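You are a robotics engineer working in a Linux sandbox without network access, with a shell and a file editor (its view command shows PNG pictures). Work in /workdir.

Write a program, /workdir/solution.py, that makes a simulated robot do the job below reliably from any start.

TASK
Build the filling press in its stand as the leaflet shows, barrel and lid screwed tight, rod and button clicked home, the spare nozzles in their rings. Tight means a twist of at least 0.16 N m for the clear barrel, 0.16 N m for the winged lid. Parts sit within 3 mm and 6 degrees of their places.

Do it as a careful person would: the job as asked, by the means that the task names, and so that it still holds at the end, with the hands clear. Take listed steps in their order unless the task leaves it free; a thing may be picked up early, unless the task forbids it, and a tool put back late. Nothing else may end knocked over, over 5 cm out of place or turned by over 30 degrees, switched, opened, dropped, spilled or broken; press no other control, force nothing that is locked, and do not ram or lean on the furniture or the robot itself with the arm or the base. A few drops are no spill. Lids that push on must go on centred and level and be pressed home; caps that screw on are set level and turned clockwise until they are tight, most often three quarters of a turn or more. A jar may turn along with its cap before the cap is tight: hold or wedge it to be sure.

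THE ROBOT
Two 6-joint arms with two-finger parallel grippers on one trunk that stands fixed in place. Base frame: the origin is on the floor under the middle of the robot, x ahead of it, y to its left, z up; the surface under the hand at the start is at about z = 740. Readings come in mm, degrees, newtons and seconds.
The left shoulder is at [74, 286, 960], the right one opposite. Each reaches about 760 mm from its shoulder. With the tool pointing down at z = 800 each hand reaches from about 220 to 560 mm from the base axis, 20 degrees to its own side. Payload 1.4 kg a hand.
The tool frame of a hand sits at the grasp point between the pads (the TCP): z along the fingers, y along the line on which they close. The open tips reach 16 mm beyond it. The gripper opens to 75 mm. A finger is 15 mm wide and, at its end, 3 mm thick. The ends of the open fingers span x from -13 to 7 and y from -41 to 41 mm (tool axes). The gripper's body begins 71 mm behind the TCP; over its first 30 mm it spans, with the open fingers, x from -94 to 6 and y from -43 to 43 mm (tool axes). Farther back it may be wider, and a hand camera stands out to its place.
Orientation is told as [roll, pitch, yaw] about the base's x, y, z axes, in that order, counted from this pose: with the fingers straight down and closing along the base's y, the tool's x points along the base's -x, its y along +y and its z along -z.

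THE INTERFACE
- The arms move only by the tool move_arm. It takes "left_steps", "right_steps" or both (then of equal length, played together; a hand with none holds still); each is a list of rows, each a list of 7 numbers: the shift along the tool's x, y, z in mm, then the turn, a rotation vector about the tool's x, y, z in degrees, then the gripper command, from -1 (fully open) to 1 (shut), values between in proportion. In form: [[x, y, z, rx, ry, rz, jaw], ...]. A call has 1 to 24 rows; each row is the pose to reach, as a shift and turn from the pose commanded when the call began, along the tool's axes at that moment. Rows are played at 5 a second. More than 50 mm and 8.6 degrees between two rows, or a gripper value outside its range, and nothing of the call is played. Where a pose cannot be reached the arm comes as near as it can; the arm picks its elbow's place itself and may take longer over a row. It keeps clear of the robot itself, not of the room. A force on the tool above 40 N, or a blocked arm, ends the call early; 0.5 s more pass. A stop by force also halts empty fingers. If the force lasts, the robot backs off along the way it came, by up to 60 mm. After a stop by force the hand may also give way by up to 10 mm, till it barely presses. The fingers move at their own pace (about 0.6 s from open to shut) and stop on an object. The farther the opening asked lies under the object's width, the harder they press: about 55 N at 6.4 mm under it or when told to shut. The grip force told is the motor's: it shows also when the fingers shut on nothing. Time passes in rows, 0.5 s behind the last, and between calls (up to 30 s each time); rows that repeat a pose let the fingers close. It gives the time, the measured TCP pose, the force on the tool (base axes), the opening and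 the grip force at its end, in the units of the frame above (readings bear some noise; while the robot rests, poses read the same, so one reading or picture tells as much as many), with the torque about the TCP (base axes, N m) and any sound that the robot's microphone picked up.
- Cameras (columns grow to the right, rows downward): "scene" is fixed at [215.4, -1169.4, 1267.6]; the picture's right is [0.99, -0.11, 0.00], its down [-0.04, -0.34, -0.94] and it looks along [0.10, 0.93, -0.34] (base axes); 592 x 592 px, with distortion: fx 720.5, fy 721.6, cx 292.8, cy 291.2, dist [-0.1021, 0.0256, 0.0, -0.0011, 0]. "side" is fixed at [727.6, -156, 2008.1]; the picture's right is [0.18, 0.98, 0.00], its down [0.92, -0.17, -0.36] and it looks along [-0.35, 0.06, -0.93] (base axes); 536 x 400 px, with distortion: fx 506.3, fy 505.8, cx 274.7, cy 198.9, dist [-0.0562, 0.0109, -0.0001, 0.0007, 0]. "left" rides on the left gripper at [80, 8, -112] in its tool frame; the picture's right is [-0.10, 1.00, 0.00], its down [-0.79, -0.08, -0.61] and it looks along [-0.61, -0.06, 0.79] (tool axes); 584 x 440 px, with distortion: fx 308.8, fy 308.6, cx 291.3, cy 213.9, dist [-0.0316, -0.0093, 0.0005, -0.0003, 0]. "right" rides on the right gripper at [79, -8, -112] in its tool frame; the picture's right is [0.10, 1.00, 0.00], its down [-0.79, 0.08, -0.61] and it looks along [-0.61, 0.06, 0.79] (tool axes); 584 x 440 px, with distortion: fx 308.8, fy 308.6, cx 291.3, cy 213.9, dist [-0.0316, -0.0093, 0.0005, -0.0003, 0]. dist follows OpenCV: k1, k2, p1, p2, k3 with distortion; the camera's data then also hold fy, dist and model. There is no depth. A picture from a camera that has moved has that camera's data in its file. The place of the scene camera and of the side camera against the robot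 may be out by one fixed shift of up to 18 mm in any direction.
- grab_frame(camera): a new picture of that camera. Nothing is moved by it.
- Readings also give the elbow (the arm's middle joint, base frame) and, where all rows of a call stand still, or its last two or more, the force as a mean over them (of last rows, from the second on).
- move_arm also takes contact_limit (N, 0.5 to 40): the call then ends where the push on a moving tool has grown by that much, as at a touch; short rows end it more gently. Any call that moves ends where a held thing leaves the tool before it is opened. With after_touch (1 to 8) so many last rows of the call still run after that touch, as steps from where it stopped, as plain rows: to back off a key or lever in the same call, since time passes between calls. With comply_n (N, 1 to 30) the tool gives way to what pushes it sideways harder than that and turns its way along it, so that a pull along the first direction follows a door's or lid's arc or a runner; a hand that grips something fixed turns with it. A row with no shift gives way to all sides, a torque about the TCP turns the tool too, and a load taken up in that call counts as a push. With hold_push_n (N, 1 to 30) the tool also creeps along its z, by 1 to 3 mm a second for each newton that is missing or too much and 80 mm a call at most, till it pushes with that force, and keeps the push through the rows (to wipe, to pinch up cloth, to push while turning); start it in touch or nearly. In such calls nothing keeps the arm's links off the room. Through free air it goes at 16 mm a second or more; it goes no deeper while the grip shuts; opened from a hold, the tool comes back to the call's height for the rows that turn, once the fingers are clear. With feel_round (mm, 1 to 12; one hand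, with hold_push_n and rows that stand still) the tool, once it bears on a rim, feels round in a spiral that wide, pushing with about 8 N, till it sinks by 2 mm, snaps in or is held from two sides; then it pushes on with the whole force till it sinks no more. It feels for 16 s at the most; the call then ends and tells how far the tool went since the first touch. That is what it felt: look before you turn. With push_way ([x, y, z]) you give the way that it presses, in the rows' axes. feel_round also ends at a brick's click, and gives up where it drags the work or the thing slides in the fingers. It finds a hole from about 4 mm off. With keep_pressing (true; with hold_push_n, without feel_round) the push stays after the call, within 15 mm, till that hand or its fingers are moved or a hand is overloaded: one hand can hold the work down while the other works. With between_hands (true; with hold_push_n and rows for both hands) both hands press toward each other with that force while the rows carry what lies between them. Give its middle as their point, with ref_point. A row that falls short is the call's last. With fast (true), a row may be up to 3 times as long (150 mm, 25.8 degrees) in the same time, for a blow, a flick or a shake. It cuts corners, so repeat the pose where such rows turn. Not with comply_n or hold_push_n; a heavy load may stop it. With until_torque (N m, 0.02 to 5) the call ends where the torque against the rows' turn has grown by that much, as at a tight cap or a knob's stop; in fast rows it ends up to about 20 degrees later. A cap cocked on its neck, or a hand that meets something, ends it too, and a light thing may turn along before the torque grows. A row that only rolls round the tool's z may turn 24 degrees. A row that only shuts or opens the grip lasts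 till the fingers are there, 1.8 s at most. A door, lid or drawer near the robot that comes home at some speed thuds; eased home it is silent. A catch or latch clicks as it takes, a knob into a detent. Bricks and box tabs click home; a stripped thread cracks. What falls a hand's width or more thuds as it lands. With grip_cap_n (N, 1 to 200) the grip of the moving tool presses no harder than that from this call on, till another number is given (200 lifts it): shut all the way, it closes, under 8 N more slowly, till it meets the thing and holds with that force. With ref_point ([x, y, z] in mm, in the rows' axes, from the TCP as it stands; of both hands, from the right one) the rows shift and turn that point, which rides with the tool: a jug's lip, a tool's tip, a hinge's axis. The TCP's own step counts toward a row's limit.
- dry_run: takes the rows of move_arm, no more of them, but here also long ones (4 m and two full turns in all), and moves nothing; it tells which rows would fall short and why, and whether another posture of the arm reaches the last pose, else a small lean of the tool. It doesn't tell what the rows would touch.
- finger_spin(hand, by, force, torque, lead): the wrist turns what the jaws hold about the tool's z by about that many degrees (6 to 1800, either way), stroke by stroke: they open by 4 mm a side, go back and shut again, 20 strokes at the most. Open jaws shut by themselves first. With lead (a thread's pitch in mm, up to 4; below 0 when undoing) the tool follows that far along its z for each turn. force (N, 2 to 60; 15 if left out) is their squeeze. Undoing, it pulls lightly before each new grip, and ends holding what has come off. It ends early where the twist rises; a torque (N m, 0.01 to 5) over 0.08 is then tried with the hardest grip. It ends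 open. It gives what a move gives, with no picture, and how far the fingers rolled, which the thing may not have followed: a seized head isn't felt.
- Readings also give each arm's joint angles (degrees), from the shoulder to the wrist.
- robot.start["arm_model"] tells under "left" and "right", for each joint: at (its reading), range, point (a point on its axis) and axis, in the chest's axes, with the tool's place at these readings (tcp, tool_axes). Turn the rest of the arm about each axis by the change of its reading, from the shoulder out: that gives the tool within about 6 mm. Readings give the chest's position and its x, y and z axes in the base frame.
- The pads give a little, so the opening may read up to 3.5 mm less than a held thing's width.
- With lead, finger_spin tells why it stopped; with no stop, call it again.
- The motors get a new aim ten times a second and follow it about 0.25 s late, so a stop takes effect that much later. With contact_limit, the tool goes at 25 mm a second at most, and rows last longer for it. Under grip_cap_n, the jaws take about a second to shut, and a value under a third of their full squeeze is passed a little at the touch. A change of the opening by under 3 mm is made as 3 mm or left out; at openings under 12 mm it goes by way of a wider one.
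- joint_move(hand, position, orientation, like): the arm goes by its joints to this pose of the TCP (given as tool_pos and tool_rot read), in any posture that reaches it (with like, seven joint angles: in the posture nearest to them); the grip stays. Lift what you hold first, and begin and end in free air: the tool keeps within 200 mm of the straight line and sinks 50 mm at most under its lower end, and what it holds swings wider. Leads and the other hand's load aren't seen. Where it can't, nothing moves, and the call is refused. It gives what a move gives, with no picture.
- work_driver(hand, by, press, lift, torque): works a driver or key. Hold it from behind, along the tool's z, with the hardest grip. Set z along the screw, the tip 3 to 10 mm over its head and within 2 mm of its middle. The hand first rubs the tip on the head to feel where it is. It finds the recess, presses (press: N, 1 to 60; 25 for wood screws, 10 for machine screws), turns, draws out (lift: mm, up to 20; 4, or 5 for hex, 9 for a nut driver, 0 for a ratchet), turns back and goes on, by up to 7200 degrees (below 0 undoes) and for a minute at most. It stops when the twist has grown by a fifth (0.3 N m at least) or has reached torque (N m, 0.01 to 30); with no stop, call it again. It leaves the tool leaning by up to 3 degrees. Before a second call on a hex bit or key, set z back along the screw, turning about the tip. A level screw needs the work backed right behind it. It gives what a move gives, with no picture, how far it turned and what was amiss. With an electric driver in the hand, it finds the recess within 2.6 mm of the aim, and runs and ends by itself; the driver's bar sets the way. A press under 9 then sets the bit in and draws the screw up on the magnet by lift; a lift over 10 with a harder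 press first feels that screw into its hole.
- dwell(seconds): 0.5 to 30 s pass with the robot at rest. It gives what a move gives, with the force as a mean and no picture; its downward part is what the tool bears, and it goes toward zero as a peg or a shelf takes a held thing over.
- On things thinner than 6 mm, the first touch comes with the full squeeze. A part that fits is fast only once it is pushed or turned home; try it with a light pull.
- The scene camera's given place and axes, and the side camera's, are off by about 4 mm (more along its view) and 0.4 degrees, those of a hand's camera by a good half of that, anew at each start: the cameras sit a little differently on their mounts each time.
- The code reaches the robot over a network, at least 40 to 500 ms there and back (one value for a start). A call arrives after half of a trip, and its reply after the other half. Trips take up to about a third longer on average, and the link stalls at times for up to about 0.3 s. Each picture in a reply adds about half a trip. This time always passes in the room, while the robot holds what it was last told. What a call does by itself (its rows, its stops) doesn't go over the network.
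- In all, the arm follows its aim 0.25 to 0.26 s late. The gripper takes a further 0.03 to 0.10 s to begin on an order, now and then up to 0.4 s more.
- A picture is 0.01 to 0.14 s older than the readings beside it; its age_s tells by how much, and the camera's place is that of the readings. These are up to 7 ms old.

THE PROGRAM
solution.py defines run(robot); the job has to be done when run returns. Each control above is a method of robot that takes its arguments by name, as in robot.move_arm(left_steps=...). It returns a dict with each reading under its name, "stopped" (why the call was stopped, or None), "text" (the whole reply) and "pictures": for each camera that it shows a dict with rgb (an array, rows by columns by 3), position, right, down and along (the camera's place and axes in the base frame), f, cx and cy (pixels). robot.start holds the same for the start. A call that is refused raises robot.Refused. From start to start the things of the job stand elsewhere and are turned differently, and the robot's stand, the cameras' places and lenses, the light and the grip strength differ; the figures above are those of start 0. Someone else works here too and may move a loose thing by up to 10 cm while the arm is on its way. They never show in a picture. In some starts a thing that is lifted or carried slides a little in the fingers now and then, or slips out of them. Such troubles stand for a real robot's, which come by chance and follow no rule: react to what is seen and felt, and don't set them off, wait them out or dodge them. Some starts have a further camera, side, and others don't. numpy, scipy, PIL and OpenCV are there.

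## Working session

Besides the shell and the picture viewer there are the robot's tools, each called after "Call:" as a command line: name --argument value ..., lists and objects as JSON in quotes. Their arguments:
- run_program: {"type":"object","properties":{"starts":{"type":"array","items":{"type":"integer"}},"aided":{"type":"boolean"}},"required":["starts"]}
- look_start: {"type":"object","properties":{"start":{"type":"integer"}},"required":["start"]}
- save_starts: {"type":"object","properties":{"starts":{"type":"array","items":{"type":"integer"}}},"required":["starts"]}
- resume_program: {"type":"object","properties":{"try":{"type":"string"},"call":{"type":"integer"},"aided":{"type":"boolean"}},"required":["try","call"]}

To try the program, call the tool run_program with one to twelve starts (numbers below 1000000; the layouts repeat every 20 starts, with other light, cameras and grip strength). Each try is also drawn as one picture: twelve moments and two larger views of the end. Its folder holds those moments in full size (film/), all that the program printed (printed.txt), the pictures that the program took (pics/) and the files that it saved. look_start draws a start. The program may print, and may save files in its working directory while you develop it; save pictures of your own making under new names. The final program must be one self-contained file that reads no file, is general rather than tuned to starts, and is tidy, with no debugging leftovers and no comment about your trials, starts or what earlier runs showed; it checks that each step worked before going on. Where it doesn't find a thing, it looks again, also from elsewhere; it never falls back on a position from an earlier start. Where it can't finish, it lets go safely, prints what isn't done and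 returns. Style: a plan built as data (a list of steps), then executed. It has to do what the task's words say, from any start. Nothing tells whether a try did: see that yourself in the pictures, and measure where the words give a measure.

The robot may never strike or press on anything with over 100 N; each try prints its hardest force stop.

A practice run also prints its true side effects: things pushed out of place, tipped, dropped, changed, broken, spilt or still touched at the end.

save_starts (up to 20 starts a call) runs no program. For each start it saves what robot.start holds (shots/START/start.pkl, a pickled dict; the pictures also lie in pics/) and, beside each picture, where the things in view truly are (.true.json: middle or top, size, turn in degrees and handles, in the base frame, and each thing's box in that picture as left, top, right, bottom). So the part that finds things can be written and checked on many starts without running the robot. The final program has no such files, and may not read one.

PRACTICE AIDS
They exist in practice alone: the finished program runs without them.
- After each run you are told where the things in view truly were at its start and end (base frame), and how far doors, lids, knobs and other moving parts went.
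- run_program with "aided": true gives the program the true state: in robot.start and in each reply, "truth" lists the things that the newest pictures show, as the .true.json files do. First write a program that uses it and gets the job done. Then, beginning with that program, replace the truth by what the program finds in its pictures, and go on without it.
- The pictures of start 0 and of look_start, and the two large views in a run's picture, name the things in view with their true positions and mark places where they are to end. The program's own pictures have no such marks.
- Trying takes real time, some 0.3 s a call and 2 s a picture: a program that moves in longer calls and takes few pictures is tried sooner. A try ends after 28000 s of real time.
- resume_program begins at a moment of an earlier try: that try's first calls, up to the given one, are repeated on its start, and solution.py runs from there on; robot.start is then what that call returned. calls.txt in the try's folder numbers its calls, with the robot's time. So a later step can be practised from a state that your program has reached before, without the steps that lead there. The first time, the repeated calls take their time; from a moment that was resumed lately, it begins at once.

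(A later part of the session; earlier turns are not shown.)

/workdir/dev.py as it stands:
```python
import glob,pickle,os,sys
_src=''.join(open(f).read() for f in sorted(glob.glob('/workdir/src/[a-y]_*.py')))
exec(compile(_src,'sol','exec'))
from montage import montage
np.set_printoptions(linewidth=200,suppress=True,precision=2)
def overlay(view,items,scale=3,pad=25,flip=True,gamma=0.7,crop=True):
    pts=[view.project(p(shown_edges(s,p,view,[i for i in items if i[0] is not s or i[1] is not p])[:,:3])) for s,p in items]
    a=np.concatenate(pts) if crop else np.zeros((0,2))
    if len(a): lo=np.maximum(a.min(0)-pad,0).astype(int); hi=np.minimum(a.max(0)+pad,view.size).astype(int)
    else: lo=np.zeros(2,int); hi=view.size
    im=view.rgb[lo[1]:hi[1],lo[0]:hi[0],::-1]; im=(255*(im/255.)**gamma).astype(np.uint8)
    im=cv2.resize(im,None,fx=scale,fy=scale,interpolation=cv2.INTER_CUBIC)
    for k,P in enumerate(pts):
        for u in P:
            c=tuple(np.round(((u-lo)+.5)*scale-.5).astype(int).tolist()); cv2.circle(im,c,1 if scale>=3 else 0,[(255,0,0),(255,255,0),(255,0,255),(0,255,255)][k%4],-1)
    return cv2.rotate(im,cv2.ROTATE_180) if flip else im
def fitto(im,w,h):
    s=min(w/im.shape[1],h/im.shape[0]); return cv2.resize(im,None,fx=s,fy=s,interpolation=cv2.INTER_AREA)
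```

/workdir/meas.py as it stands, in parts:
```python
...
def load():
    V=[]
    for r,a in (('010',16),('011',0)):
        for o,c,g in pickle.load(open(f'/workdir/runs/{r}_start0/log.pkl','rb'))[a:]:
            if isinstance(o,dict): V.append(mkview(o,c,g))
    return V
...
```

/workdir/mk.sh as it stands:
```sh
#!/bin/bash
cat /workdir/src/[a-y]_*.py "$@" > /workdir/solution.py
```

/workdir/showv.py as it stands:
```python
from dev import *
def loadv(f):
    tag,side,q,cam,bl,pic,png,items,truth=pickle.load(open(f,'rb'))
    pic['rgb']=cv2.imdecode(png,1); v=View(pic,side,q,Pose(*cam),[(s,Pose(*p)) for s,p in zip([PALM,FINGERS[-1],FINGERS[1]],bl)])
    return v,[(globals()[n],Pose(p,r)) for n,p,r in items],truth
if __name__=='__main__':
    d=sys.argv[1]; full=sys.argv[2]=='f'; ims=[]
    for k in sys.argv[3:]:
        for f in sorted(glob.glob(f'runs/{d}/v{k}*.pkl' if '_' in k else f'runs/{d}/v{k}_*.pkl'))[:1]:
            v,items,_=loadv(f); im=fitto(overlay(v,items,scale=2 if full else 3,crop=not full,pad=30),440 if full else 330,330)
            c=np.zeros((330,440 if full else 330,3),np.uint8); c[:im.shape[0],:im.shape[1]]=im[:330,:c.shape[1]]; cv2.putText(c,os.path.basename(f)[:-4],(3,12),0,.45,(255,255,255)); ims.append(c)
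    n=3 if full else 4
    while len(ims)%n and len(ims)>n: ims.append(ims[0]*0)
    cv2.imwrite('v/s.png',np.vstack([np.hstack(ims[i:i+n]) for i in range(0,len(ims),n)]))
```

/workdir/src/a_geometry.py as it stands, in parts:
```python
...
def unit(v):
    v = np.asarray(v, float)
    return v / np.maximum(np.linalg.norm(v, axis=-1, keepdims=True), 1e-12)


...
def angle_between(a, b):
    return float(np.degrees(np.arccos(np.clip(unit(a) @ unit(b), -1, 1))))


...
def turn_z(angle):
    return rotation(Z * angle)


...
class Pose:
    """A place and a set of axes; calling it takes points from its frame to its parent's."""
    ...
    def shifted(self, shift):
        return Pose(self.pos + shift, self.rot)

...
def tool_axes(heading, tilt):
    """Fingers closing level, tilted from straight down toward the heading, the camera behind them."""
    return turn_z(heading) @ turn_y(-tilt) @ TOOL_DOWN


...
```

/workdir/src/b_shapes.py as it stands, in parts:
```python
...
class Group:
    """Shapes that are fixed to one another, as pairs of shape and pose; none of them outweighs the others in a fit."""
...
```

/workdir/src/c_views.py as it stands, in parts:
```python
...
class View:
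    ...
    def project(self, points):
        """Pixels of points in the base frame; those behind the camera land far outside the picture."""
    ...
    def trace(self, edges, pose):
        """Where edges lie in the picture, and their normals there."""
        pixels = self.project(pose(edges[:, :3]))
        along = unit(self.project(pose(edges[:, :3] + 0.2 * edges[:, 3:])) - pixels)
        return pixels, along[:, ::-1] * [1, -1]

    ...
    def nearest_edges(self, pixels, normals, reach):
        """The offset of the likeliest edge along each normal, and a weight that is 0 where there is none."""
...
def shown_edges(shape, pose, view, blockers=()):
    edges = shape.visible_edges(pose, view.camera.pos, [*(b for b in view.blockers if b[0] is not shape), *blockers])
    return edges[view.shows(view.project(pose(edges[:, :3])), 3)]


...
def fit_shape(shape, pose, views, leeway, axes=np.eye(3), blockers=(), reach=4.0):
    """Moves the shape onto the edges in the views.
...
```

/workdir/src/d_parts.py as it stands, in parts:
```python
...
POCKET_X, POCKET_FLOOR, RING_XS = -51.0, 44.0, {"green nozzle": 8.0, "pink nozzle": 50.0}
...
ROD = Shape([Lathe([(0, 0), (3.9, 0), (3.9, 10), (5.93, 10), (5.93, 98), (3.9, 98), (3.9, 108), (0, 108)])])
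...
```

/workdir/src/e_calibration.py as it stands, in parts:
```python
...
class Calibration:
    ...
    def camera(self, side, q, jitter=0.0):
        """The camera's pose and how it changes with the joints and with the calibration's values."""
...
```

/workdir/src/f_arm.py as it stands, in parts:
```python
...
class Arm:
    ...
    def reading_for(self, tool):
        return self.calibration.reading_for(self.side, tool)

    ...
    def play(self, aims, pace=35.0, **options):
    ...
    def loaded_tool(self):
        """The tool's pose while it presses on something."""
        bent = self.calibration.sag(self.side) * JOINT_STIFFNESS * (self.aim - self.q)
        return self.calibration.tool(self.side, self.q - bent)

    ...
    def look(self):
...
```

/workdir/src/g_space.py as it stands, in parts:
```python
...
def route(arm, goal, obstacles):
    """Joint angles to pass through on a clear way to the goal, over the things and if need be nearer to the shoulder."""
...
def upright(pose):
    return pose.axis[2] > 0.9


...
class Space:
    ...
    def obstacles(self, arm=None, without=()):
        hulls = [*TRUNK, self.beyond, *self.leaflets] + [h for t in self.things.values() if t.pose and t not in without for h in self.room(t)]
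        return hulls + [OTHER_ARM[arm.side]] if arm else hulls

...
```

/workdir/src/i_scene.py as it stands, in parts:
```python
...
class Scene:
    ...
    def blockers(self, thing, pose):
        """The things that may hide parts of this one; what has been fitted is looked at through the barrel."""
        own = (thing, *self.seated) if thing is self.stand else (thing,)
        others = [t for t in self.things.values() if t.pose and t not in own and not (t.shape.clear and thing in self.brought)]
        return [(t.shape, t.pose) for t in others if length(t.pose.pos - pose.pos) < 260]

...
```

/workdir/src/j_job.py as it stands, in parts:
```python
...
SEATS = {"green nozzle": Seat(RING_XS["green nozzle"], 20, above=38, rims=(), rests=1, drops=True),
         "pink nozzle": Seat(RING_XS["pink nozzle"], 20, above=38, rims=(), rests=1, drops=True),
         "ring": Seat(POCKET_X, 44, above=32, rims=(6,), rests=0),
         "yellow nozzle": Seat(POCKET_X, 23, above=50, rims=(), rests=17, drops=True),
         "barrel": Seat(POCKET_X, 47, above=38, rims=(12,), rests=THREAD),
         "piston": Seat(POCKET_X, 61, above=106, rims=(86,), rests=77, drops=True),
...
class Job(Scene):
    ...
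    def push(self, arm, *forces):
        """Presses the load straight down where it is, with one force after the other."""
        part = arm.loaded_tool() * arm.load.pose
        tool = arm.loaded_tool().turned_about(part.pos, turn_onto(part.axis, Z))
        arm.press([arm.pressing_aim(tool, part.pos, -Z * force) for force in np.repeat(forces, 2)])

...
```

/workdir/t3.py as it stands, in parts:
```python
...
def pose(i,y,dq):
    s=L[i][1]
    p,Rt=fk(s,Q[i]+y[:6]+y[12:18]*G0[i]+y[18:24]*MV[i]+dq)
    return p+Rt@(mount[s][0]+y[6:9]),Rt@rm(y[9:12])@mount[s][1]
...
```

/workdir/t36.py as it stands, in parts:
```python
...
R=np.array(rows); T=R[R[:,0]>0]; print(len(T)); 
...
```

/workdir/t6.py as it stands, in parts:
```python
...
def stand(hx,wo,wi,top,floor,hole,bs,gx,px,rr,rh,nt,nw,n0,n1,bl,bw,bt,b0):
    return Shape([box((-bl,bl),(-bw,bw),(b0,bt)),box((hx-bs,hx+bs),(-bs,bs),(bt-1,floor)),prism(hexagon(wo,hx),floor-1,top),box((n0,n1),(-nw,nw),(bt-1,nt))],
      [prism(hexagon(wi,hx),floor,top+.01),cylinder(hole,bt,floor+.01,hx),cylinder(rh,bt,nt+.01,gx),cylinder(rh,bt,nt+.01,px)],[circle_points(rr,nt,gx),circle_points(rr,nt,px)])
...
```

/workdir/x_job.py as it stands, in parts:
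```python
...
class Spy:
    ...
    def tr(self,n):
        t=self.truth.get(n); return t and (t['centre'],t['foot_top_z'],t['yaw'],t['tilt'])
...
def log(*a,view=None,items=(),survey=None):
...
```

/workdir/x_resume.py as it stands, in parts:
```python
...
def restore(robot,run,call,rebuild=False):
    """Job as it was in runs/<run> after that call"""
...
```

```bash
cd /workdir && sed -n 1,95p src/e_calibration.py; grep -n "JOINT_MIN\|JOINT_STIFF" src/a_geometry.py
```

```text
# ---------------------------------------------------------------- where the arms truly are

def features(view):
    """Rays (as slopes) and descriptors of the distinct points that the gripper does not cover."""
    sift = cv2.SIFT_create(1200, contrastThreshold=0.02, enable_precise_upscale=True)
    points, codes = sift.detectAndCompute(cv2.cvtColor(view.rgb, cv2.COLOR_RGB2GRAY), view.uncovered())
    if len(points) < 10:
        return np.zeros((0, 2)), np.zeros((0, 128))
    return view.straightened([p.pt for p in points]), np.sqrt(codes / codes.sum(1, keepdims=True))


def matching_features(first, second, first_features, second_features):
    """Pairs of feature numbers that show the same point in both views."""
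    (slopes1, codes1), (slopes2, codes2) = first_features, second_features
    if min(len(codes1), len(codes2)) == 0:
        return []
    apart = np.sqrt(np.maximum(2 - 2 * codes1 @ codes2.T, 0))
    nearest = apart.argmin(1)
    clear = apart.min(1) < 0.75 * np.partition(apart, 1, axis=1)[:, 1]
    a = np.nonzero(clear & (apart.argmin(0)[nearest] == np.arange(len(nearest))))[0]
    b = nearest[a]
    rays1, rays2 = (unit(np.c_[s, np.ones(len(s))]) @ v.camera.rot.T for s, v in ((slopes1[a], first), (slopes2[b], second)))
    plausible = abs((unit(np.cross(rays1, first.camera.pos - second.camera.pos)) * rays2).sum(1)) < 0.25
    a, b = a[plausible], b[plausible]
    if len(a) < 12:
        return []
    agree = cv2.findEssentialMat(slopes1[a], slopes2[b], np.eye(3), cv2.USAC_MAGSAC, 0.999, 1 / first.focal[0])[1]
    if agree is None or agree.sum() < 12:
        return []
    return list(zip(a[agree.ravel() > 0], b[agree.ravel() > 0]))


def feature_tracks(views):
    """Points seen in three views or more: for each sighting the view's number, the point's and the ray's slopes."""
    found = [features(view) for view in views]
    owner = np.concatenate([np.full(len(f[0]), i) for i, f in enumerate(found)])
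    starts = np.searchsorted(owner, np.arange(len(views)))
    links = np.array([(starts[i] + a, starts[j] + b) for i, j in itertools.combinations(range(len(views)), 2)
                      for a, b in matching_features(views[i], views[j], found[i], found[j])], int).reshape(-1, 2)
    track = connected_components(coo_matrix((np.ones(len(links)), links.T), (len(owner),) * 2), directed=False)[1]
    sizes = np.bincount(track)
    different = np.bincount(np.unique(np.c_[track, owner], axis=0)[:, 0])
    kept = ((sizes >= 3) & (sizes == different))[track]
    return owner[kept], np.unique(track[kept], return_inverse=True)[1], np.concatenate([f[0] for f in found])[kept]


def summed(values, index, count):
    total = np.zeros((count, *values.shape[1:]))
    np.add.at(total, index, values)
    return total


@dataclass
class Landmark:
    """A thing at rest on the table, and how it was seen: view, pose in the camera's frame, information."""
    pose: Pose
    sightings: list


class Calibration:
    """For each arm: six joint offsets, the sag of four joints per N m, the camera's shift and turn on its mount."""
    USUAL = np.r_[np.zeros(6), 0.045, 0.04, 0.45, 0.85, np.zeros(6)]
    LEEWAY = np.r_[1, 1, 1, 3, 3, 3, 0.03, 0.06, 0.2, 0.4, 2.5, 2.5, 2.5, 0.25, 0.25, 0.25]
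    JITTER = 0.08
    ON_TABLE = np.array([50, 50, 0.4, 0.2, 0.2, 20])

    def __init__(self, start):
        self.mounts, self.landmarks = {}, []
        for side in SIDES:
            picture = start["pictures"][side]
            axes = Rotation.from_matrix(np.array([picture["right"], picture["down"], picture["along"]]).T).as_matrix()
            self.mounts[side] = read_pose(start, side).inverse * Pose(picture["position"], axes)
        self.values = self.prior = np.tile(self.USUAL, 2)
        self.information = np.diag(np.tile(self.LEEWAY, 2) ** -2)

    def span(self, side):
        first = list(SIDES).index(side) * len(self.USUAL)
        return slice(first, first + len(self.USUAL))

    def sag(self, side):
        return np.r_[0, self.values[self.span(side)][6:10], 0]

    def joint_error(self, side, q):
        return self.values[self.span(side)][:6] + self.sag(side) * weight_torques(side, q)

    def tool(self, side, q):
        return forward(side, q + self.joint_error(side, q))

    def mount(self, side):
        return self.mounts[side].moved(self.values[self.span(side)][10:])

    def reading_for(self, side, tool):
        """The joint readings at which the tool truly has this pose."""
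        q = true = inverse(side, tool)
        for _ in range(3):
121:JOINT_MIN = np.array([-148, -88, 22, -88, 2, -118.0])
123:JOINT_STIFFNESS = np.array([80, 80, 80, 10.5, 10.5, 10.5]) * np.pi / 180  # N m per degree
192:    return np.minimum(q - JOINT_MIN, JOINT_MAX - q)
```

```bash
cd /workdir && grep -h -A30 "===== click_home rod" runs/058_start*/log.txt runs/062_start50/log.txt | grep -E "take rod|over at|glance" | sed -e 's/array//g' -e 's/  */ /g' | cut -c1-100; sed -n 543,556p runs/062_start54/calls.txt | cut -c1-200
```

```text
617 take rod right tilt 15 80 False [278.74 64.98 743.64] to goal
637 over at [ 0.7 -1.3 15. ] lean [-0.3 -0. ] yaw -0.1 F [0.1 0.2 0.3]
752 take rod left tilt 37 80 False [273.18 2.92 743.87] to goal
771 glance 0 80
781 over at [-1.8 -1.8 13.7] lean [-0.6 0.3] yaw 0.0 F [-0. -0.1 1. ]
815 over at [ 0.8 -0.2 38.8] lean [-0.1 0.1] yaw 3.0 F [ 0.5 -0.1 -0.9]
474 take rod right tilt 45 80 False [313.75 109.17 743.09] to goal
494 glance 0 160
503 over at [ 1.5 -2.6 11.8] lean [-0.6 -0.3] yaw 0.0 F [-0.3 -0.1 1.2]
517 glance 0 120
536 glance 0 80
541 over at [-0.3 -0.5 37.6] lean [-0.1 -0. ] yaw 3.0 F [ 0.1 -0. 0.2]
738 take rod right tilt 30 80 False [257.5 45.49 743.26] to goal
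757 glance 0 80
766 over at [ 2.2 -3. 12.6] lean [-0.6 -0.6] yaw 0.0 F [ 0.1 -0.1 1. ]
801 over at [ 0.2 -0.2 38. ] lean [-0.1 -0.2] yaw 2.9 F [-0. 0.1 -0.1]
502 take rod left tilt 45 80 False [385.05 96.79 743.24] to goal
522 glance 10 40
531 over at [-1.4 -3.1 10.9] lean [-0.7 0.4] yaw 0.1 F [-0.2 0.3 1.1]
556 glance 10 40
565 over at [-0.2 -2.3 13.6] lean [-0.4 0.2] yaw 0.1 F [0.1 0.4 0.9]
861 take rod left tilt 45 80 False [323.17 -28.23 743.4 ] to goal
881 glance 10 40
891 over at [-0.4 -1.3 13.4] lean [-0.3 0. ] yaw -0.1 F [-0.4 0.2 1. ]
907 glance 0 80
927 over at [-0.1 -0.7 37.7] lean [-0. -0.2] yaw 2.7 F [-0.3 -0.2 0.4]
615 take rod left tilt 52 80 False [388.71 94.05 743.89] to goal
634 glance 10 80
643 over at [-0.8 -3.6 10.3] lean [-0.9 0.3] yaw 0.1 F [-0.1 0.3 1. ]
657 glance 10 40
677 glance 0 80
784 take rod left tilt 30 80 False [342.64 150.49 743.68] to goal
896 take rod left tilt 90 80 False [510.4 205.95 746.05] ('relay', ([294.03, 94.23, 746.05]), np.Fal
919 take rod right tilt 70 80 False [293.84 93.86 746.05] to goal
944 glance 30 120
954 over at [ 2. -2.5 11.9] lean [-0.6 -0.5] yaw -0.1 F [0.4 0.1 0.2]
543 980.6 s move_arm
544 983.0 s move_arm
545 984.5 s move_arm
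546 985.7 s move_arm
547 987.0 s move_arm
548 988.2 s move_arm
549 990.9 s move_arm
550 992.2 s move_arm
551 993.4 s move_arm
552 994.7 s move_arm
553 995.9 s move_arm
554 997.8 s move_arm
555 999.1 s move_arm
556 1001.1 s move_arm
```

```bash
cd /workdir && cat > t69.py <<'EOF'
from showv import *
for f in sys.argv[1:]:
    for g in sorted(glob.glob(f'runs/{f}/v*_hand_*.pkl'),key=lambda g:int(os.path.basename(g)[1:].split('_')[0])):
        v,items,T=loadv(g); s,p=items[0]
        if s is ROD and upright(p) and 'rod' in T: print(f,os.path.basename(g)[:5],'est foot %.1f'%p.pos[2],'true',T['rod']['foot_top_z'],T['rod']['tilt'],'xy err',(p(ROD.centre)-T['rod']['centre'])[:2].round(1))
EOF
python3 t69.py 062_start54 062_start50 062_start57; python3 showv.py 062_start54 f 539_hand 543_stand 543_refined
```

```text
062_start54 v424_ est foot 792.0 true [790.0, 898.0] 1 xy err [-11.6  -0.7]
062_start54 v539_ est foot 893.1 true [894.0, 1002.0] 1 xy err [-7.8 -1.3]
062_start54 v620_ est foot 892.4 true [894.0, 1003.0] 178 xy err [-8.4 -3.9]
062_start54 v808_ est foot 894.6 true [896.0, 1005.0] 1 xy err [-7.6 -6.5]
062_start54 v888_ est foot 895.3 true [897.0, 1005.0] 179 xy err [-7.  -2.3]
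062_start50 v796_ est foot 792.4 true [792.0, 900.0] 1 xy err [-7.9  4.9]
062_start50 v940_ est foot 893.0 true [893.0, 1001.0] 0 xy err [-5.6 11.8]
062_start57 v765_ est foot 792.6 true [792.0, 900.0] 0 xy err [ 3.1 -0.5]
062_start57 v895_ est foot 894.5 true [898.0, 1006.0] 1 xy err [4.8 5.4]
062_start57 v917_ est foot 892.0 true [895.0, 1003.0] 3 xy err [4.4 5.3]
```

View /workdir/v/s.png

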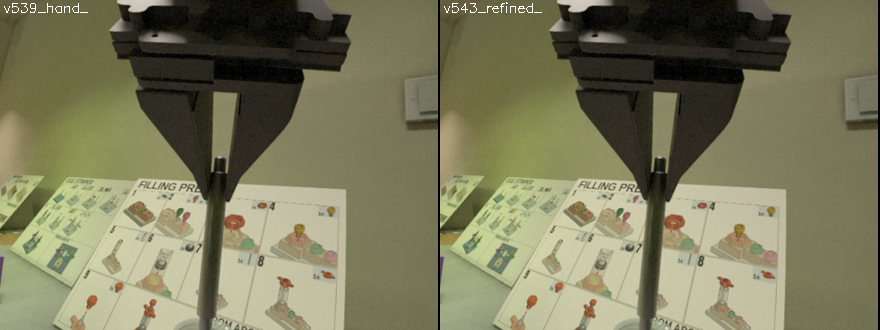

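```bash
cd /workdir && cat x_resume.py; cat > x_e1.py <<'EOF'
def run(robot):
    j=restore(robot,'062_start54',554); arm=j.holder
    def show(tag):
        r=SPY.grab_frame(camera='scene'); p=arm.loaded_tool()*arm.load.pose
        print(tag,[(n,SPY.tr(n)) for n in('rod','piston','barrel')],'est',p.pos.round(1),'pocket',(j.stand.pose([POCKET_X,0,0])).round(1),arm.heard)
    show('touch')
    for f in (3,10,17,24,30):
        j.push(arm,f,f); show(f)
    other=[a for a in j.arms.values() if a is not arm][0]
    pocket=j.stand.pose([POCKET_X,0,70])
    for v in (0,1):
        tool=Pose(pocket+[-90+30*v,130,70+40*v],tool_axes(-50-15*v,30-v*15))
        try: other.play(route(other,other.reading_for(tool),j.space.obstacles()))
        except Exception as e: print(e)
        other.look()
EOF
./mk.sh x_job.py x_resume.py x_e1.py
```

```text
import glob,os
def restore(robot,run,call,rebuild=False):
    """Job as it was in runs/<run> after that call"""
    d='/workdir/runs/'+run; V,start,T=pickle.load(open(sorted(glob.glob(d+'/s[0-9]*.pkl'),key=lambda f:int(os.path.basename(f)[1:-4]))[0] if not os.path.exists(d+'/origin') else open(d+'/origin').read(),'rb'))
    open('origin','w').write(open(d+'/origin').read() if os.path.exists(d+'/origin') else sorted(glob.glob(d+'/s[0-9]*.pkl'),key=lambda f:int(os.path.basename(f)[1:-4]))[0])
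    V=[View(dict(pic,rgb=cv2.imdecode(png,1)),side,q,Pose(*cam),[(s,Pose(*p)) for s,p in zip([PALM,FINGERS[-1],FINGERS[1]],bl)]) for side,q,cam,bl,pic,png in V]
    spy=Spy(robot); now=spy.start; spy.start=start; j=Job(spy); spy.calls=call; spy.truth.update(T)
    for a in j.arms.values():
        if f'{a.side}_tool_pos' in now: a.note(now)
    P=lambda p:p and Pose(*p)
    if rebuild:
        lf,ta=j.look_from,Arm.take_aim; j.look_from=lambda places:V; Arm.take_aim=lambda s:None; j.survey(); del j.look_from; Arm.take_aim=ta
        for a in j.arms.values(): a.aim=a.q
        return j
    S=pickle.load(open(f'{d}/st{call}.pkl','rb')); j.calibration.values=S['values']; j.overview=V; j.brightness=table_brightness(TABLE_MIDDLE,120,V); j.calibration.update(V); spy.truth.update(S['truth'])
    for n,p in S['poses'].items(): j.things[n].pose=P(p)
    j.seated.update({j.things[n]:P(p) for n,p in S['seated'].items()})
    j.brought.update({j.things[n]:P(p) for n,p in S['brought'].items()}); j.to_do=S['to_do']; j.things['barrel'].top_known=S['top']
    for s,(aim,op,load) in S['arms'].items():
        a=j.arms[s]; a.aim,a.opening=aim,op
        if f'{s}_tool_pos' not in now: a.note(spy.dwell(seconds=0.5))
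        if load: t=j.things[load[0]]; a.load=Load(t,t.holds[load[1]] if isinstance(load[1],int) else Hold(*load[1]),P(load[2]),P(load[2]))
    j.space.leaflets=[Hull(c) for c in S['leaflets']]; j.space.known_table=Hull(S['table']); j.space.note_table()
    return j
def go_on(j,n=99):
    try:
        j.to_do=j.to_do[:n]; j.work(); j.stand_clear(); print('done',SPY.calls)
    except BaseException as e: log(traceback.format_exc()); print('FAILED',repr(e),SPY.calls)
```

Call:
resume_program --try "062_start54" --call 554 --aided true

```text
start 54: the program ran to its end; ended at 1025 s after 17 calls; force stops 0; side effects: fp rod is still touched; picture: runs/063_start54/film.png
truly, at the start (base frame, mm): press stand middle [529.0, -6.0, 765.0], turned 89.0 degrees; nozzle ring middle [531.0, 152.0, 747.0], turned -128.0 degrees; pink nozzle middle [312.0, 2.0, 759.0], turned 171.0 degrees; yellow nozzle middle [483.0, 302.0, 759.0], turned 21.0 degrees; green nozzle middle [482.0, 244.0, 759.0], turned 88.0 degrees; piston middle [423.0, 25.0, 751.0], turned 27.0 degrees; clear barrel middle [254.0, -114.0, 760.0], turned -162.0 degrees; plunger rod middle [317.0, 120.0, 798.0], turned -92.0 degrees; winged lid middle [566.0, -193.0, 751.0], turned 27.0 degrees; thumb button middle [440.0, -103.0, 752.0], turned -85.0 degrees; drying block middle [319.0, 186.0, 756.0], turned -92.0 degrees
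truly, at the end (base frame, mm): press stand middle [529.0, -6.0, 765.0], turned 89.0 degrees; nozzle ring middle [528.0, -47.0, 793.0], turned -151.0 degrees; pink nozzle middle [529.0, 54.0, 779.0], turned 171.0 degrees; yellow nozzle middle [529.0, -46.0, 784.0], turned -44.0 degrees; green nozzle middle [529.0, 13.0, 779.0], turned 46.0 degrees; piston middle [528.0, -47.0, 814.0], turned 9.0 degrees; clear barrel middle [525.0, -48.0, 839.0], turned -148.0 degrees; plunger rod middle [518.0, -52.0, 868.0], turned -77.0 degrees; winged lid middle [487.0, -195.0, 751.0], turned 5.0 degrees; thumb button middle [440.0, -103.0, 752.0], turned -85.0 degrees; drying block middle [319.0, 186.0, 756.0], turned -92.0 degrees; leaflet middle [709.0, 92.0, 873.0], turned -85.0 degrees; green felt pen middle [397.0, 464.0, 758.0], turned -90.0 degrees; purple pen holder middle [540.0, 465.0, 782.0], turned -90.0 degrees; pen rest middle [397.0, 459.0, 749.0], turned -90.0 degrees; thumb nut middle [472.0, 470.0, 747.0], turned -90.0 degrees
touch [('rod', ([519.0, -51.0, 869.0], [815.0, 924.0], -80.0, 1)), ('piston', ([529.0, -46.0, 813.0], [801.0, 824.0], 9.0, 0)), ('barrel', ([529.0, -47.0, 837.0], [787.0, 887.0], -147.0, 0))] est [510.4 -53.6 813.7] pocket [514.4 -51.5 740. ] 
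3 [('rod', ([518.0, -52.0, 867.0], [813.0, 921.0], -80.0, 1)), ('piston', ([529.0, -46.0, 813.0], [801.0, 825.0], 9.0, 1)), ('barrel', ([528.0, -47.0, 838.0], [787.0, 888.0], -147.0, 1))] est [510.  -54.  811.8] pocket [514.4 -51.5 740. ] 
10 [('rod', ([518.0, -52.0, 867.0], [813.0, 921.0], -80.0, 1)), ('piston', ([529.0, -46.0, 813.0], [801.0, 825.0], 9.0, 1)), ('barrel', ([528.0, -47.0, 837.0], [787.0, 888.0], -147.0, 1))] est [510.8 -54.1 810.8] pocket [514.4 -51.5 740. ] 
17 [('rod', ([519.0, -52.0, 867.0], [813.0, 921.0], -80.0, 1)), ('piston', ([530.0, -46.0, 813.0], [801.0, 824.0], 9.0, 0)), ('barrel', ([529.0, -46.0, 837.0], [787.0, 887.0], -148.0, 0))] est [511.3 -53.4 810.6] pocket [514.4 -51.5 740. ] 
24 [('rod', ([521.0, -51.0, 867.0], [813.0, 921.0], -78.0, 2)), ('piston', ([530.0, -45.0, 812.0], [801.0, 824.0], 10.0, 0)), ('barrel', ([530.0, -46.0, 837.0], [787.0, 887.0], -148.0, 0))] est [516.2 -50.2 809.8] pocket [514.4 -51.5 740. ] 
30 [('rod', ([519.0, -52.0, 868.0], [814.0, 923.0], -77.0, 3)), ('piston', ([528.0, -47.0, 815.0], [801.0, 829.0], 9.0, 6)), ('barrel', ([525.0, -48.0, 839.0], [788.0, 891.0], -148.0, 6))] est [511.3 -53.  809.8] pocket [514.4 -51.5 740. ]
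```

```bash
cd /workdir && cat > t70.py <<'EOF'
from showv import *
import re
out=[]
for d in sorted(glob.glob('runs/05[2-8]_start*')+glob.glob('runs/06[0-2]_start*')):
    if not os.path.exists(d+'/log.txt') or os.path.exists(d+'/origin'): continue
    L=open(d+'/log.txt').read().split('\n'); on=False; hand=None; n=0
    for l in L:
        if '=====' in l: on='rod' in l
        if not on: continue
        w=l.split()
        if 'in hand' in l: hand=int(w[0]); st=None; dip=0
        if 'glance' in l: dip=int(w[2])
        if 'measure stand' in l: st=(int(w[0]),'measure_stand')
        if 'refined' in l and float(w[2])>0.65 and int(w[3])>80: st=(int(w[0]),'refined')
        if 'over at' in l and st and n==0:
            n+=1
            try:
                v,items,T=loadv(glob.glob(f'{d}/v{hand}_hand*.pkl')[0]); v2,it2,T2=loadv(glob.glob(f'{d}/v{st[0]}_{st[1]}*.pkl')[0])
            except Exception as e: print(d,e); continue
            e=(items[0][1](ROD.centre)-T['rod']['centre'])-(it2[0][1]([POCKET_X,0,97])-T2['barrel']['centre'])
            tool=v.blockers[0][1]; ahead=unit(np.cross(tool.rot[:,1],Z)); over=[float(x) for x in re.findall(r'-?\d+\.\d*',l)[:3]]
            off=it2[0][1].rot@np.array([*over[:2],0])
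            out.append((angle_between(tool.axis,-Z),dip,st[1]=='refined',-e@ahead,-e@tool.rot[:,1],-e[2],off@ahead,off@tool.rot[:,1],over[2]-16))
out=np.array(sorted(out)); 
for lo,hi in ((0,25),(25,41),(41,49),(49,57),(57,90)):
    s=out[(out[:,0]>=lo)&(out[:,0]<hi)]
    if len(s): print(lo,hi,len(s),'refined %.1f'%s[:,2].mean(),'err mean',s[:,3:6].mean(0).round(1),'sd',s[:,3:6].std(0).round(1),'max',abs(s[:,3:6]).max(0).round(1),'sag',s[:,6:].mean(0).round(1),s[:,6:].std(0).round(1))
print(out[out[:,0]>49].round(1))
EOF
python3 t70.py
```

```text
0 25 5 refined 0.2 err mean [-3.4 -0.   2.6] sd [0.7 0.8 1. ] max [4.3 1.3 3.4] sag [-0.8  0.2 -0.5] [0.9 0.4 0.4]
25 41 8 refined 0.4 err mean [-3.6 -0.   2.6] sd [1.4 0.5 1. ] max [5.9 1.  4.7] sag [-1.7  0.1 -1.5] [0.9 0.5 1.2]
41 49 5 refined 0.6 err mean [-2.6 -0.2  0.6] sd [3.2 1.8 1.3] max [6.8 3.  2. ] sag [-2.9  0.1 -3.4] [0.8 0.3 1.1]
49 57 2 refined 0.5 err mean [-3.4 -1.2  1.4] sd [0.5 0.7 0.6] max [3.9 1.9 1.9] sag [-4.3 -0.5 -6. ] [0.6 0.3 0.3]
57 90 4 refined 0.0 err mean [-4.9  0.6  0.8] sd [1.9 0.5 1.1] max [7.6 1.1 1.9] sag [-3.7 -0.4 -4.5] [0.7 0.3 0.8]
[[51.2 10.   1.  -2.9 -0.4  0.8 -3.7 -0.2 -5.7]
 [51.7 10.   0.  -3.9 -1.9  1.9 -4.9 -0.9 -6.3]
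 [59.  30.   0.  -7.6 -0.3  1.8 -3.5 -0.3 -3.9]
 [59.3 20.   0.  -4.5  0.6  1.9 -4.9 -0.7 -5.8]
 [60.  10.   0.  -2.3  0.8  0.3 -3.2  0.  -4.1]
 [68.9 30.   0.  -5.3  1.1 -0.7 -3.2 -0.5 -4.1]]
```

```bash
cd /workdir && cat > t71.py <<'EOF'
from showv import *
import re
res={}
for d in sorted(glob.glob('runs/05[0-8]_start*')+glob.glob('runs/06[0-2]_start*')):
    if not os.path.exists(d+'/log.txt') or os.path.exists(d+'/origin'): continue
    L=open(d+'/log.txt').read().split('\n'); name=None; hand=None; done=set()
    for l in L:
        if '=====' in l: name=' '.join(l.split()[3:]); st=None
        w=l.split()
        if 'in hand' in l: hand=int(w[0]); st=None; dip=0
        if 'glance' in l: dip=int(w[2])
        if 'measure stand' in l: st=(int(w[0]),'measure_stand')
        if 'refined' in l and float(w[2])>0.65 and int(w[3])>80: st=(int(w[0]),'refined')
        if 'over at' in l and st and name not in done:
            done.add(name)
            try:
                v,items,T=loadv(glob.glob(f'{d}/v{hand}_hand*.pkl')[0]); v2,it2,T2=loadv(glob.glob(f'{d}/v{st[0]}_{st[1]}*.pkl')[0])
            except Exception as e: continue
            s,p=items[0]; t=T2['stand']; ts=Pose([*t['centre'][:2],740],turn_z(t['yaw']))([10+POCKET_X,0,0])
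            tc=np.array([*T[name]['centre'][:2],np.mean(T[name]['foot_top_z'])])
            e1=p(Z*s.high[2]/2)-tc; e2=it2[0][1]([POCKET_X,0,0])-ts; e=e1-e2
            tool=v.blockers[0][1]; ahead=unit(np.cross(tool.rot[:,1],Z)); over=[float(x) for x in re.findall(r'-?\d+\.\d*',l)[:3]]
            off=it2[0][1].rot@np.array([*over[:2],0])
            res.setdefault(name,[]).append((angle_between(tool.axis,-Z),st[0]!=hand,-e@ahead,-e@tool.rot[:,1],-e[2],e1[2],e2[2],off@ahead,over[2]-5-SEATS[name].rims[0]))
for n,s in res.items():
    s=np.array(s); print(n,len(s),'tilt %.0f glance %.1f'%tuple(s[:,:2].mean(0)),'err',np.median(s[:,2:5],0).round(1),'sd',s[:,2:5].std(0).round(1),'zerr part/stand',np.median(s[:,5:7],0).round(1),'sag',np.median(s[:,7:],0).round(1))
EOF
python3 t71.py
```

```text
ring 32 tilt 22 glance 0.0 err [ 0.  -0.7  0.2] sd [1.  0.8 0.3] zerr part/stand [-0.9 -0.7] sag [-0.3 -0. ]
barrel 29 tilt 22 glance 0.0 err [ 0.7 -0.8 -0.8] sd [1.5 0.9 1. ] zerr part/stand [ 0.1 -0.8] sag [-0.9 -0.7]
lid 29 tilt 28 glance 0.2 err [-2.2 -0.8  0.8] sd [1.3 1.  0.7] zerr part/stand [-1.1 -0.3] sag [  9.6 -22.5]
piston 29 tilt 29 glance 0.4 err [-1.4 -0.4  0.3] sd [1.2 0.9 0.6] zerr part/stand [-0.6 -0.2] sag [-0.4  0.1]
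rod 24 tilt 38 glance 0.6 err [-3.9 -0.6  1.9] sd [1.8 1.3 1.2] zerr part/stand [-1.5  0.3] sag [-2.2 -2.3]
button 23 tilt 33 glance 0.5 err [ 0.1 -0.9  0.9] sd [1.1 1.1 0.7] zerr part/stand [-1.4 -0.2] sag [-0.5 -0.6]
```

```bash
cd /workdir && cat > t72.py <<'EOF'
from showv import *
ims=[]
for d in ['058_start84','060_start60','060_start61','060_start63','060_start66','060_start69','062_start54']+[os.path.basename(x) for x in sorted(glob.glob('runs/058_start*'))[:4]]:
    fs=[g for g in sorted(glob.glob(f'runs/{d}/v*_hand_*.pkl'),key=lambda g:int(os.path.basename(g)[1:].split('_')[0]))]
    fs=[g for g in fs if (lambda r:r[1][0][0] is ROD and r[1][0][1].pos[2]>880)(loadv(g))]
    if not fs: continue
    v,items,T=loadv(fs[0]); s,p=items[0]; tool=v.blockers[0][1]
    f=fit_shape(ROD,p,[v],(8,3,8,1,3,1),tool.rot,reach=2)
    sight=unit(p(ROD.centre)-v.camera.pos)
    e=shown_edges(ROD,p,v); px,n=v.trace(e,p); o,w=v.nearest_edges(px,n,2); side=abs(e[:,5])>0.9
    out=np.sign(((px-v.project(p(e[:,:3]*[0,0,1])))*n).sum(1))
    print(d,'tilt %.0f'%angle_between(tool.axis,-Z),'free fit depth %.1f'%((f.pose(ROD.centre)-p(ROD.centre))@sight),'outward px',[round(float(np.median((o*out)[side&(w>0)&m])),2) for m in (e[:,2]<10,(e[:,2]>10)&(e[:,2]<50),(e[:,2]>50)&(e[:,2]<98))],T['rod'].get('size'))
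    ims.append(fitto(overlay(v,items,4,14),200,700))
im=np.zeros((700,200*6,3),np.uint8)
for k,x in enumerate(ims[:6]): im[:x.shape[0],200*k:200*k+x.shape[1]]=x
cv2.imwrite('v/s.png',im)
EOF
python3 t72.py 2>&1 | grep -v Warn
```

```text
058_start84 tilt 51 free fit depth 0.1 outward px [-0.1, -0.09, 0.0] [12.0, 12.0, 108.0]
060_start60 tilt 14 free fit depth 0.5 outward px [0.62, -0.14, 0.02] [12.0, 12.0, 108.0]
060_start61 tilt 29 free fit depth 1.7 outward px [-1.53, -0.04, -0.13] [12.0, 12.0, 108.0]
060_start63 tilt 30 free fit depth 0.5 outward px [0.45, 0.1, -0.06] [12.0, 12.0, 108.0]
060_start66 tilt 29 free fit depth -0.7 outward px [0.4, 0.03, 0.3] [12.0, 12.0, 108.0]
060_start69 tilt 22 free fit depth -1.6 outward px [0.29, 0.1, 0.24] [12.0, 12.0, 108.0]
062_start54 tilt 59 free fit depth 0.0 outward px [0.11, 0.09, -0.05] [12.0, 12.0, 108.0]
058_start36 tilt 14 free fit depth 0.6 outward px [0.56, -0.05, 0.0] [12.0, 12.0, 108.0]
058_start37 tilt 36 free fit depth 0.6 outward px [0.22, 0.05, 0.05] [12.0, 12.0, 108.0]
058_start38 tilt 45 free fit depth 0.4 outward px [0.02, -0.0, 0.19] [12.0, 12.0, 108.0]
058_start39 tilt 30 free fit depth 0.8 outward px [-0.18, 0.06, -0.08] [12.0, 12.0, 108.0]
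```

View /workdir/v/s.png

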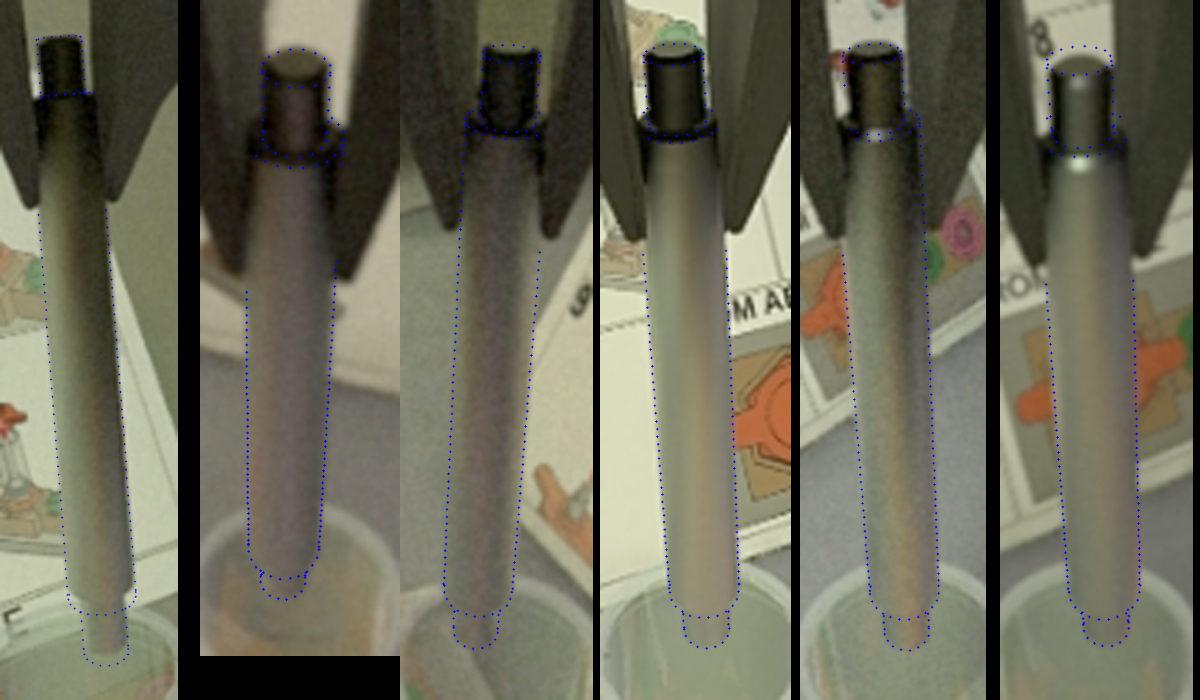

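```bash
cd /workdir && cat > t73.py <<'EOF'
from showv import *
import re
res={}
pats=sys.argv[1:] or ['05[0-8]','06[0-2]']
for d in sorted(sum((glob.glob(f'runs/{p}_start*') for p in pats),[])):
    if not os.path.exists(d+'/log.txt') or os.path.exists(d+'/origin'): continue
    L=open(d+'/log.txt').read().split('\n'); name=None; hand=None; done=set()
    for l in L:
        if '=====' in l: name=' '.join(l.split()[2:]); st=None; rocks=0; touch=None
        w=l.split()
        if 'in hand' in l: hand=int(w[0]); st=None; dip=0
        if 'measure stand' in l: st=int(w[0])
        if 'rocked at' in l: rocks+=1
        xyz=lambda:[float(x) for x in re.findall(r'-?\d+\.\d*',l.split(' at ')[1])[:3]]
        if 'touch at' in l and touch is None: touch=xyz()
        if ' down at' in l and st and name not in done and touch:
            done.add(name)
            try: v,items,T=loadv(glob.glob(f'{d}/v{hand}_hand*.pkl')[0]); v2,it2,T2=loadv(glob.glob(f'{d}/v{st}_measure_stand*.pkl')[0])
            except Exception as e: continue
            tool=v.blockers[0][1]; ahead=unit(np.cross(tool.rot[:,1],Z)); R=it2[0][1].rot; off=R@xyz(); t=R@touch
            res.setdefault(name,[]).append((angle_between(tool.axis,-Z),rocks,off@ahead,off@tool.rot[:,1],off[2],t@ahead,t[2]))
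for n,s in res.items():
    s=np.array(s); print(n,len(s),'rocks %.1f'%s[:,1].mean(),'down',np.median(s[:,2:5],0).round(1),'sd',s[:,2:5].std(0).round(1),'touch ahead %.1f'%np.median(s[:,5]))
print(np.array(sorted(res['click_home rod'])).round(1).tolist())
EOF
python3 t73.py
```

```text
set_in ring 32 rocks 0.2 down [0.2 0.  0.3] sd [0.8 0.8 0.5] touch ahead -0.1
screw_tight barrel 29 rocks 0.6 down [-1.  -0.2  7.3] sd [1.2 0.8 1. ] touch ahead -1.5
try_thread lid 29 rocks 1.3 down [ 0.1 -0.6  1.5] sd [1.4 1.  3.1] touch ahead 9.5
set_in piston 29 rocks 0.2 down [-0.5 -0.2 75.8] sd [3.1 0.8 1.6] touch ahead -0.3
click_home rod 24 rocks 1.6 down [ 1.1 -1.2 -0.7] sd [2.7 1.8 1.4] touch ahead -2.2
screw_tight lid 23 rocks 1.4 down [1.5 0.  5.4] sd [1.2 1.2 1.1] touch ahead -0.7
click_home button 23 rocks 1.0 down [-0.7 -0.3  1.9] sd [0.8 1.1 0.8] touch ahead -0.6
[[13.9, 2.0, 2.4, -0.5, -1.3, -2.9, 8.4], [14.0, 2.0, 4.7, -0.9, -2.0, -3.5, 7.8], [14.5, 2.0, 1.4, -2.2, -1.3, -3.1, 8.6], [22.5, 0.0, 0.0, -0.2, 0.9, 0.2, 4.7], [22.7, 2.0, 3.1, -1.5, -1.6, -4.2, 7.7], [27.9, 2.0, 1.6, -2.2, -0.9, -1.4, 8.5], [29.3, 2.0, 1.1, -1.6, -0.0, -2.4, 9.2], [29.3, 2.0, 1.1, -1.8, -0.2, -2.2, 9.5], [29.4, 3.0, 1.6, 3.0, -3.0, -4.6, 6.0], [29.8, 2.0, 1.0, -1.0, -1.5, -3.1, 8.7], [30.0, 2.0, 1.5, -1.3, -1.2, -4.1, 9.0], [30.3, 2.0, 2.4, 1.9, -1.6, -2.2, 7.8], [36.2, 2.0, 2.8, -2.3, 0.4, -2.6, 9.6], [42.0, 1.0, -7.9, -2.0, -1.3, 4.8, 12.4], [44.7, 2.0, 1.4, -2.6, -0.4, 0.5, 9.7], [45.1, 0.0, -0.7, 2.3, 2.1, 1.2, 6.0], [45.3, 3.0, -4.6, -2.4, -2.1, -0.5, 8.2], [45.9, 0.0, -1.5, 0.4, 1.2, -2.2, 2.7], [51.2, 0.0, -1.5, -4.1, 0.7, -1.2, 5.2], [51.7, 1.0, 2.4, -2.1, -0.2, -1.1, 8.8], [58.5, 6.0, 0.0, 1.3, -0.6, 0.2, 9.8], [59.0, 0.0, -3.7, 0.1, -2.2, -4.9, 0.2], [60.0, 0.0, -1.4, 1.5, 1.1, -1.0,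 2.3], [68.9, 1.0, 0.7, 1.0, 2.8, 1.0, 8.1]]
```

```bash
cd /workdir && cat > t74.py <<'EOF'
from showv import *
import re
res={}
LW=[(3,3,1.8),(4,4,4),(8,8,8),(1.5,1.5,1.5)]
for d in sorted(glob.glob('runs/05[0-8]_start*')+glob.glob('runs/06[0-2]_start*')):
    if not os.path.exists(d+'/log.txt') or os.path.exists(d+'/origin'): continue
    L=open(d+'/log.txt').read().split('\n'); name=None; hand=None; done=set()
    for l in L:
        if '=====' in l: name=' '.join(l.split()[3:]); st=None
        w=l.split()
        if 'in hand' in l: hand=int(w[0]); st=None; dip=0
        if 'measure stand' in l: st=int(w[0]); step=[float(x) for x in re.findall(r'-?\d+\.\d*',l.split('[')[1])[:3]]
        if 'over at' in l and st and name not in done and name in('rod','lid','piston','button'):
            done.add(name)
            try:
                v,items,T=loadv(glob.glob(f'{d}/v{hand}_hand*.pkl')[0]); v2,it2,T2=loadv(glob.glob(f'{d}/v{st}_measure_stand*.pkl')[0])
            except Exception as e: continue
            s,p=items[0]; t=T2['stand']; ts=Pose([*t['centre'][:2],740],turn_z(t['yaw']))([10+POCKET_X,0,0])
            tc=np.array([*T[name]['centre'][:2],np.mean(T[name]['foot_top_z'])]); e1=p(Z*s.high[2]/2)-tc
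            P=it2[0][1]; G=Group([(s_,P.inverse*p_) for s_,p_ in it2]); tool=v.blockers[0][1]; ahead=unit(np.cross(tool.rot[:,1],Z)); row=[]
            v2.blockers.append((s,v2.blockers[0][1]*tool.inverse*p))
            for lw in LW:
                f=fit_shape(G,P.shifted(-np.array(step)),[v2],(*lw,.2,.2,3),reach=4) if 0 else fit_shape(G,P,[v2],(*[x*2 for x in lw],.2,.2,3),reach=2.5)
                e=e1-(f.pose([POCKET_X,0,0])-ts); row+=[-e@ahead,-e[2]]
            e=e1-(P([POCKET_X,0,0])-ts); e0=e+step
            res.setdefault((name,st!=hand),[]).append([-e0@ahead,-e0[2],-e@ahead,-e[2]]+row)
for n,s in sorted(res.items()):
    s=np.array(s); print(n,len(s),np.median(s,0).round(1),'sd',s.std(0).round(1)[::2])
EOF
python3 t74.py
```

```text
('button', False) 12 [-0.3  1.5  0.1  0.4 -0.3  0.4 -0.2  0.4 -0.2  0.4 -0.3  0.4] sd [1.3 1.3 1.3 1.3 1.3 1.3]
('button', True) 11 [ 1.5  1.2 -0.3  1.3 -0.4  1.3 -0.4  1.3 -0.4  1.2 -0.4  1.2] sd [1.7 1.2 1.2 1.2 1.2 1.2]
('lid', False) 24 [-1.3  1.2 -2.3  0.9 -2.4  0.9 -2.4  1.  -2.4  1.  -2.4  0.9] sd [1.3 1.4 1.4 1.4 1.4 1.4]
('lid', True) 5 [-1.6  1.6 -1.9  0.5 -1.8  0.4 -1.8  0.4 -1.8  0.4 -1.8  0.4] sd [0.6 0.7 0.7 0.6 0.7 0.7]
('piston', False) 18 [-1.1  0.5 -1.6  0.3 -1.8  0.2 -1.8  0.2 -1.8  0.2 -1.8  0.2] sd [1.4 1.  1.  1.  1.  1. ]
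('piston', True) 11 [-1.7  0.9 -0.2  0.4 -0.3  0.2 -0.3  0.1 -0.3  0.1 -0.3  0.1] sd [1.5 1.5 1.5 1.5 1.5 1.5]
('rod', False) 9 [-2.6  1.9 -2.7  2.7 -3.5  2.9 -3.6  2.9 -3.6  2.9 -3.4  2.9] sd [0.9 1.1 1.1 1.1 1.1 1.1]
('rod', True) 15 [-3.   1.4 -4.2  1.7 -4.3  1.5 -4.3  1.5 -4.3  1.5 -4.3  1.6] sd [1.6 2.  2.2 2.2 2.2 2.2]
```

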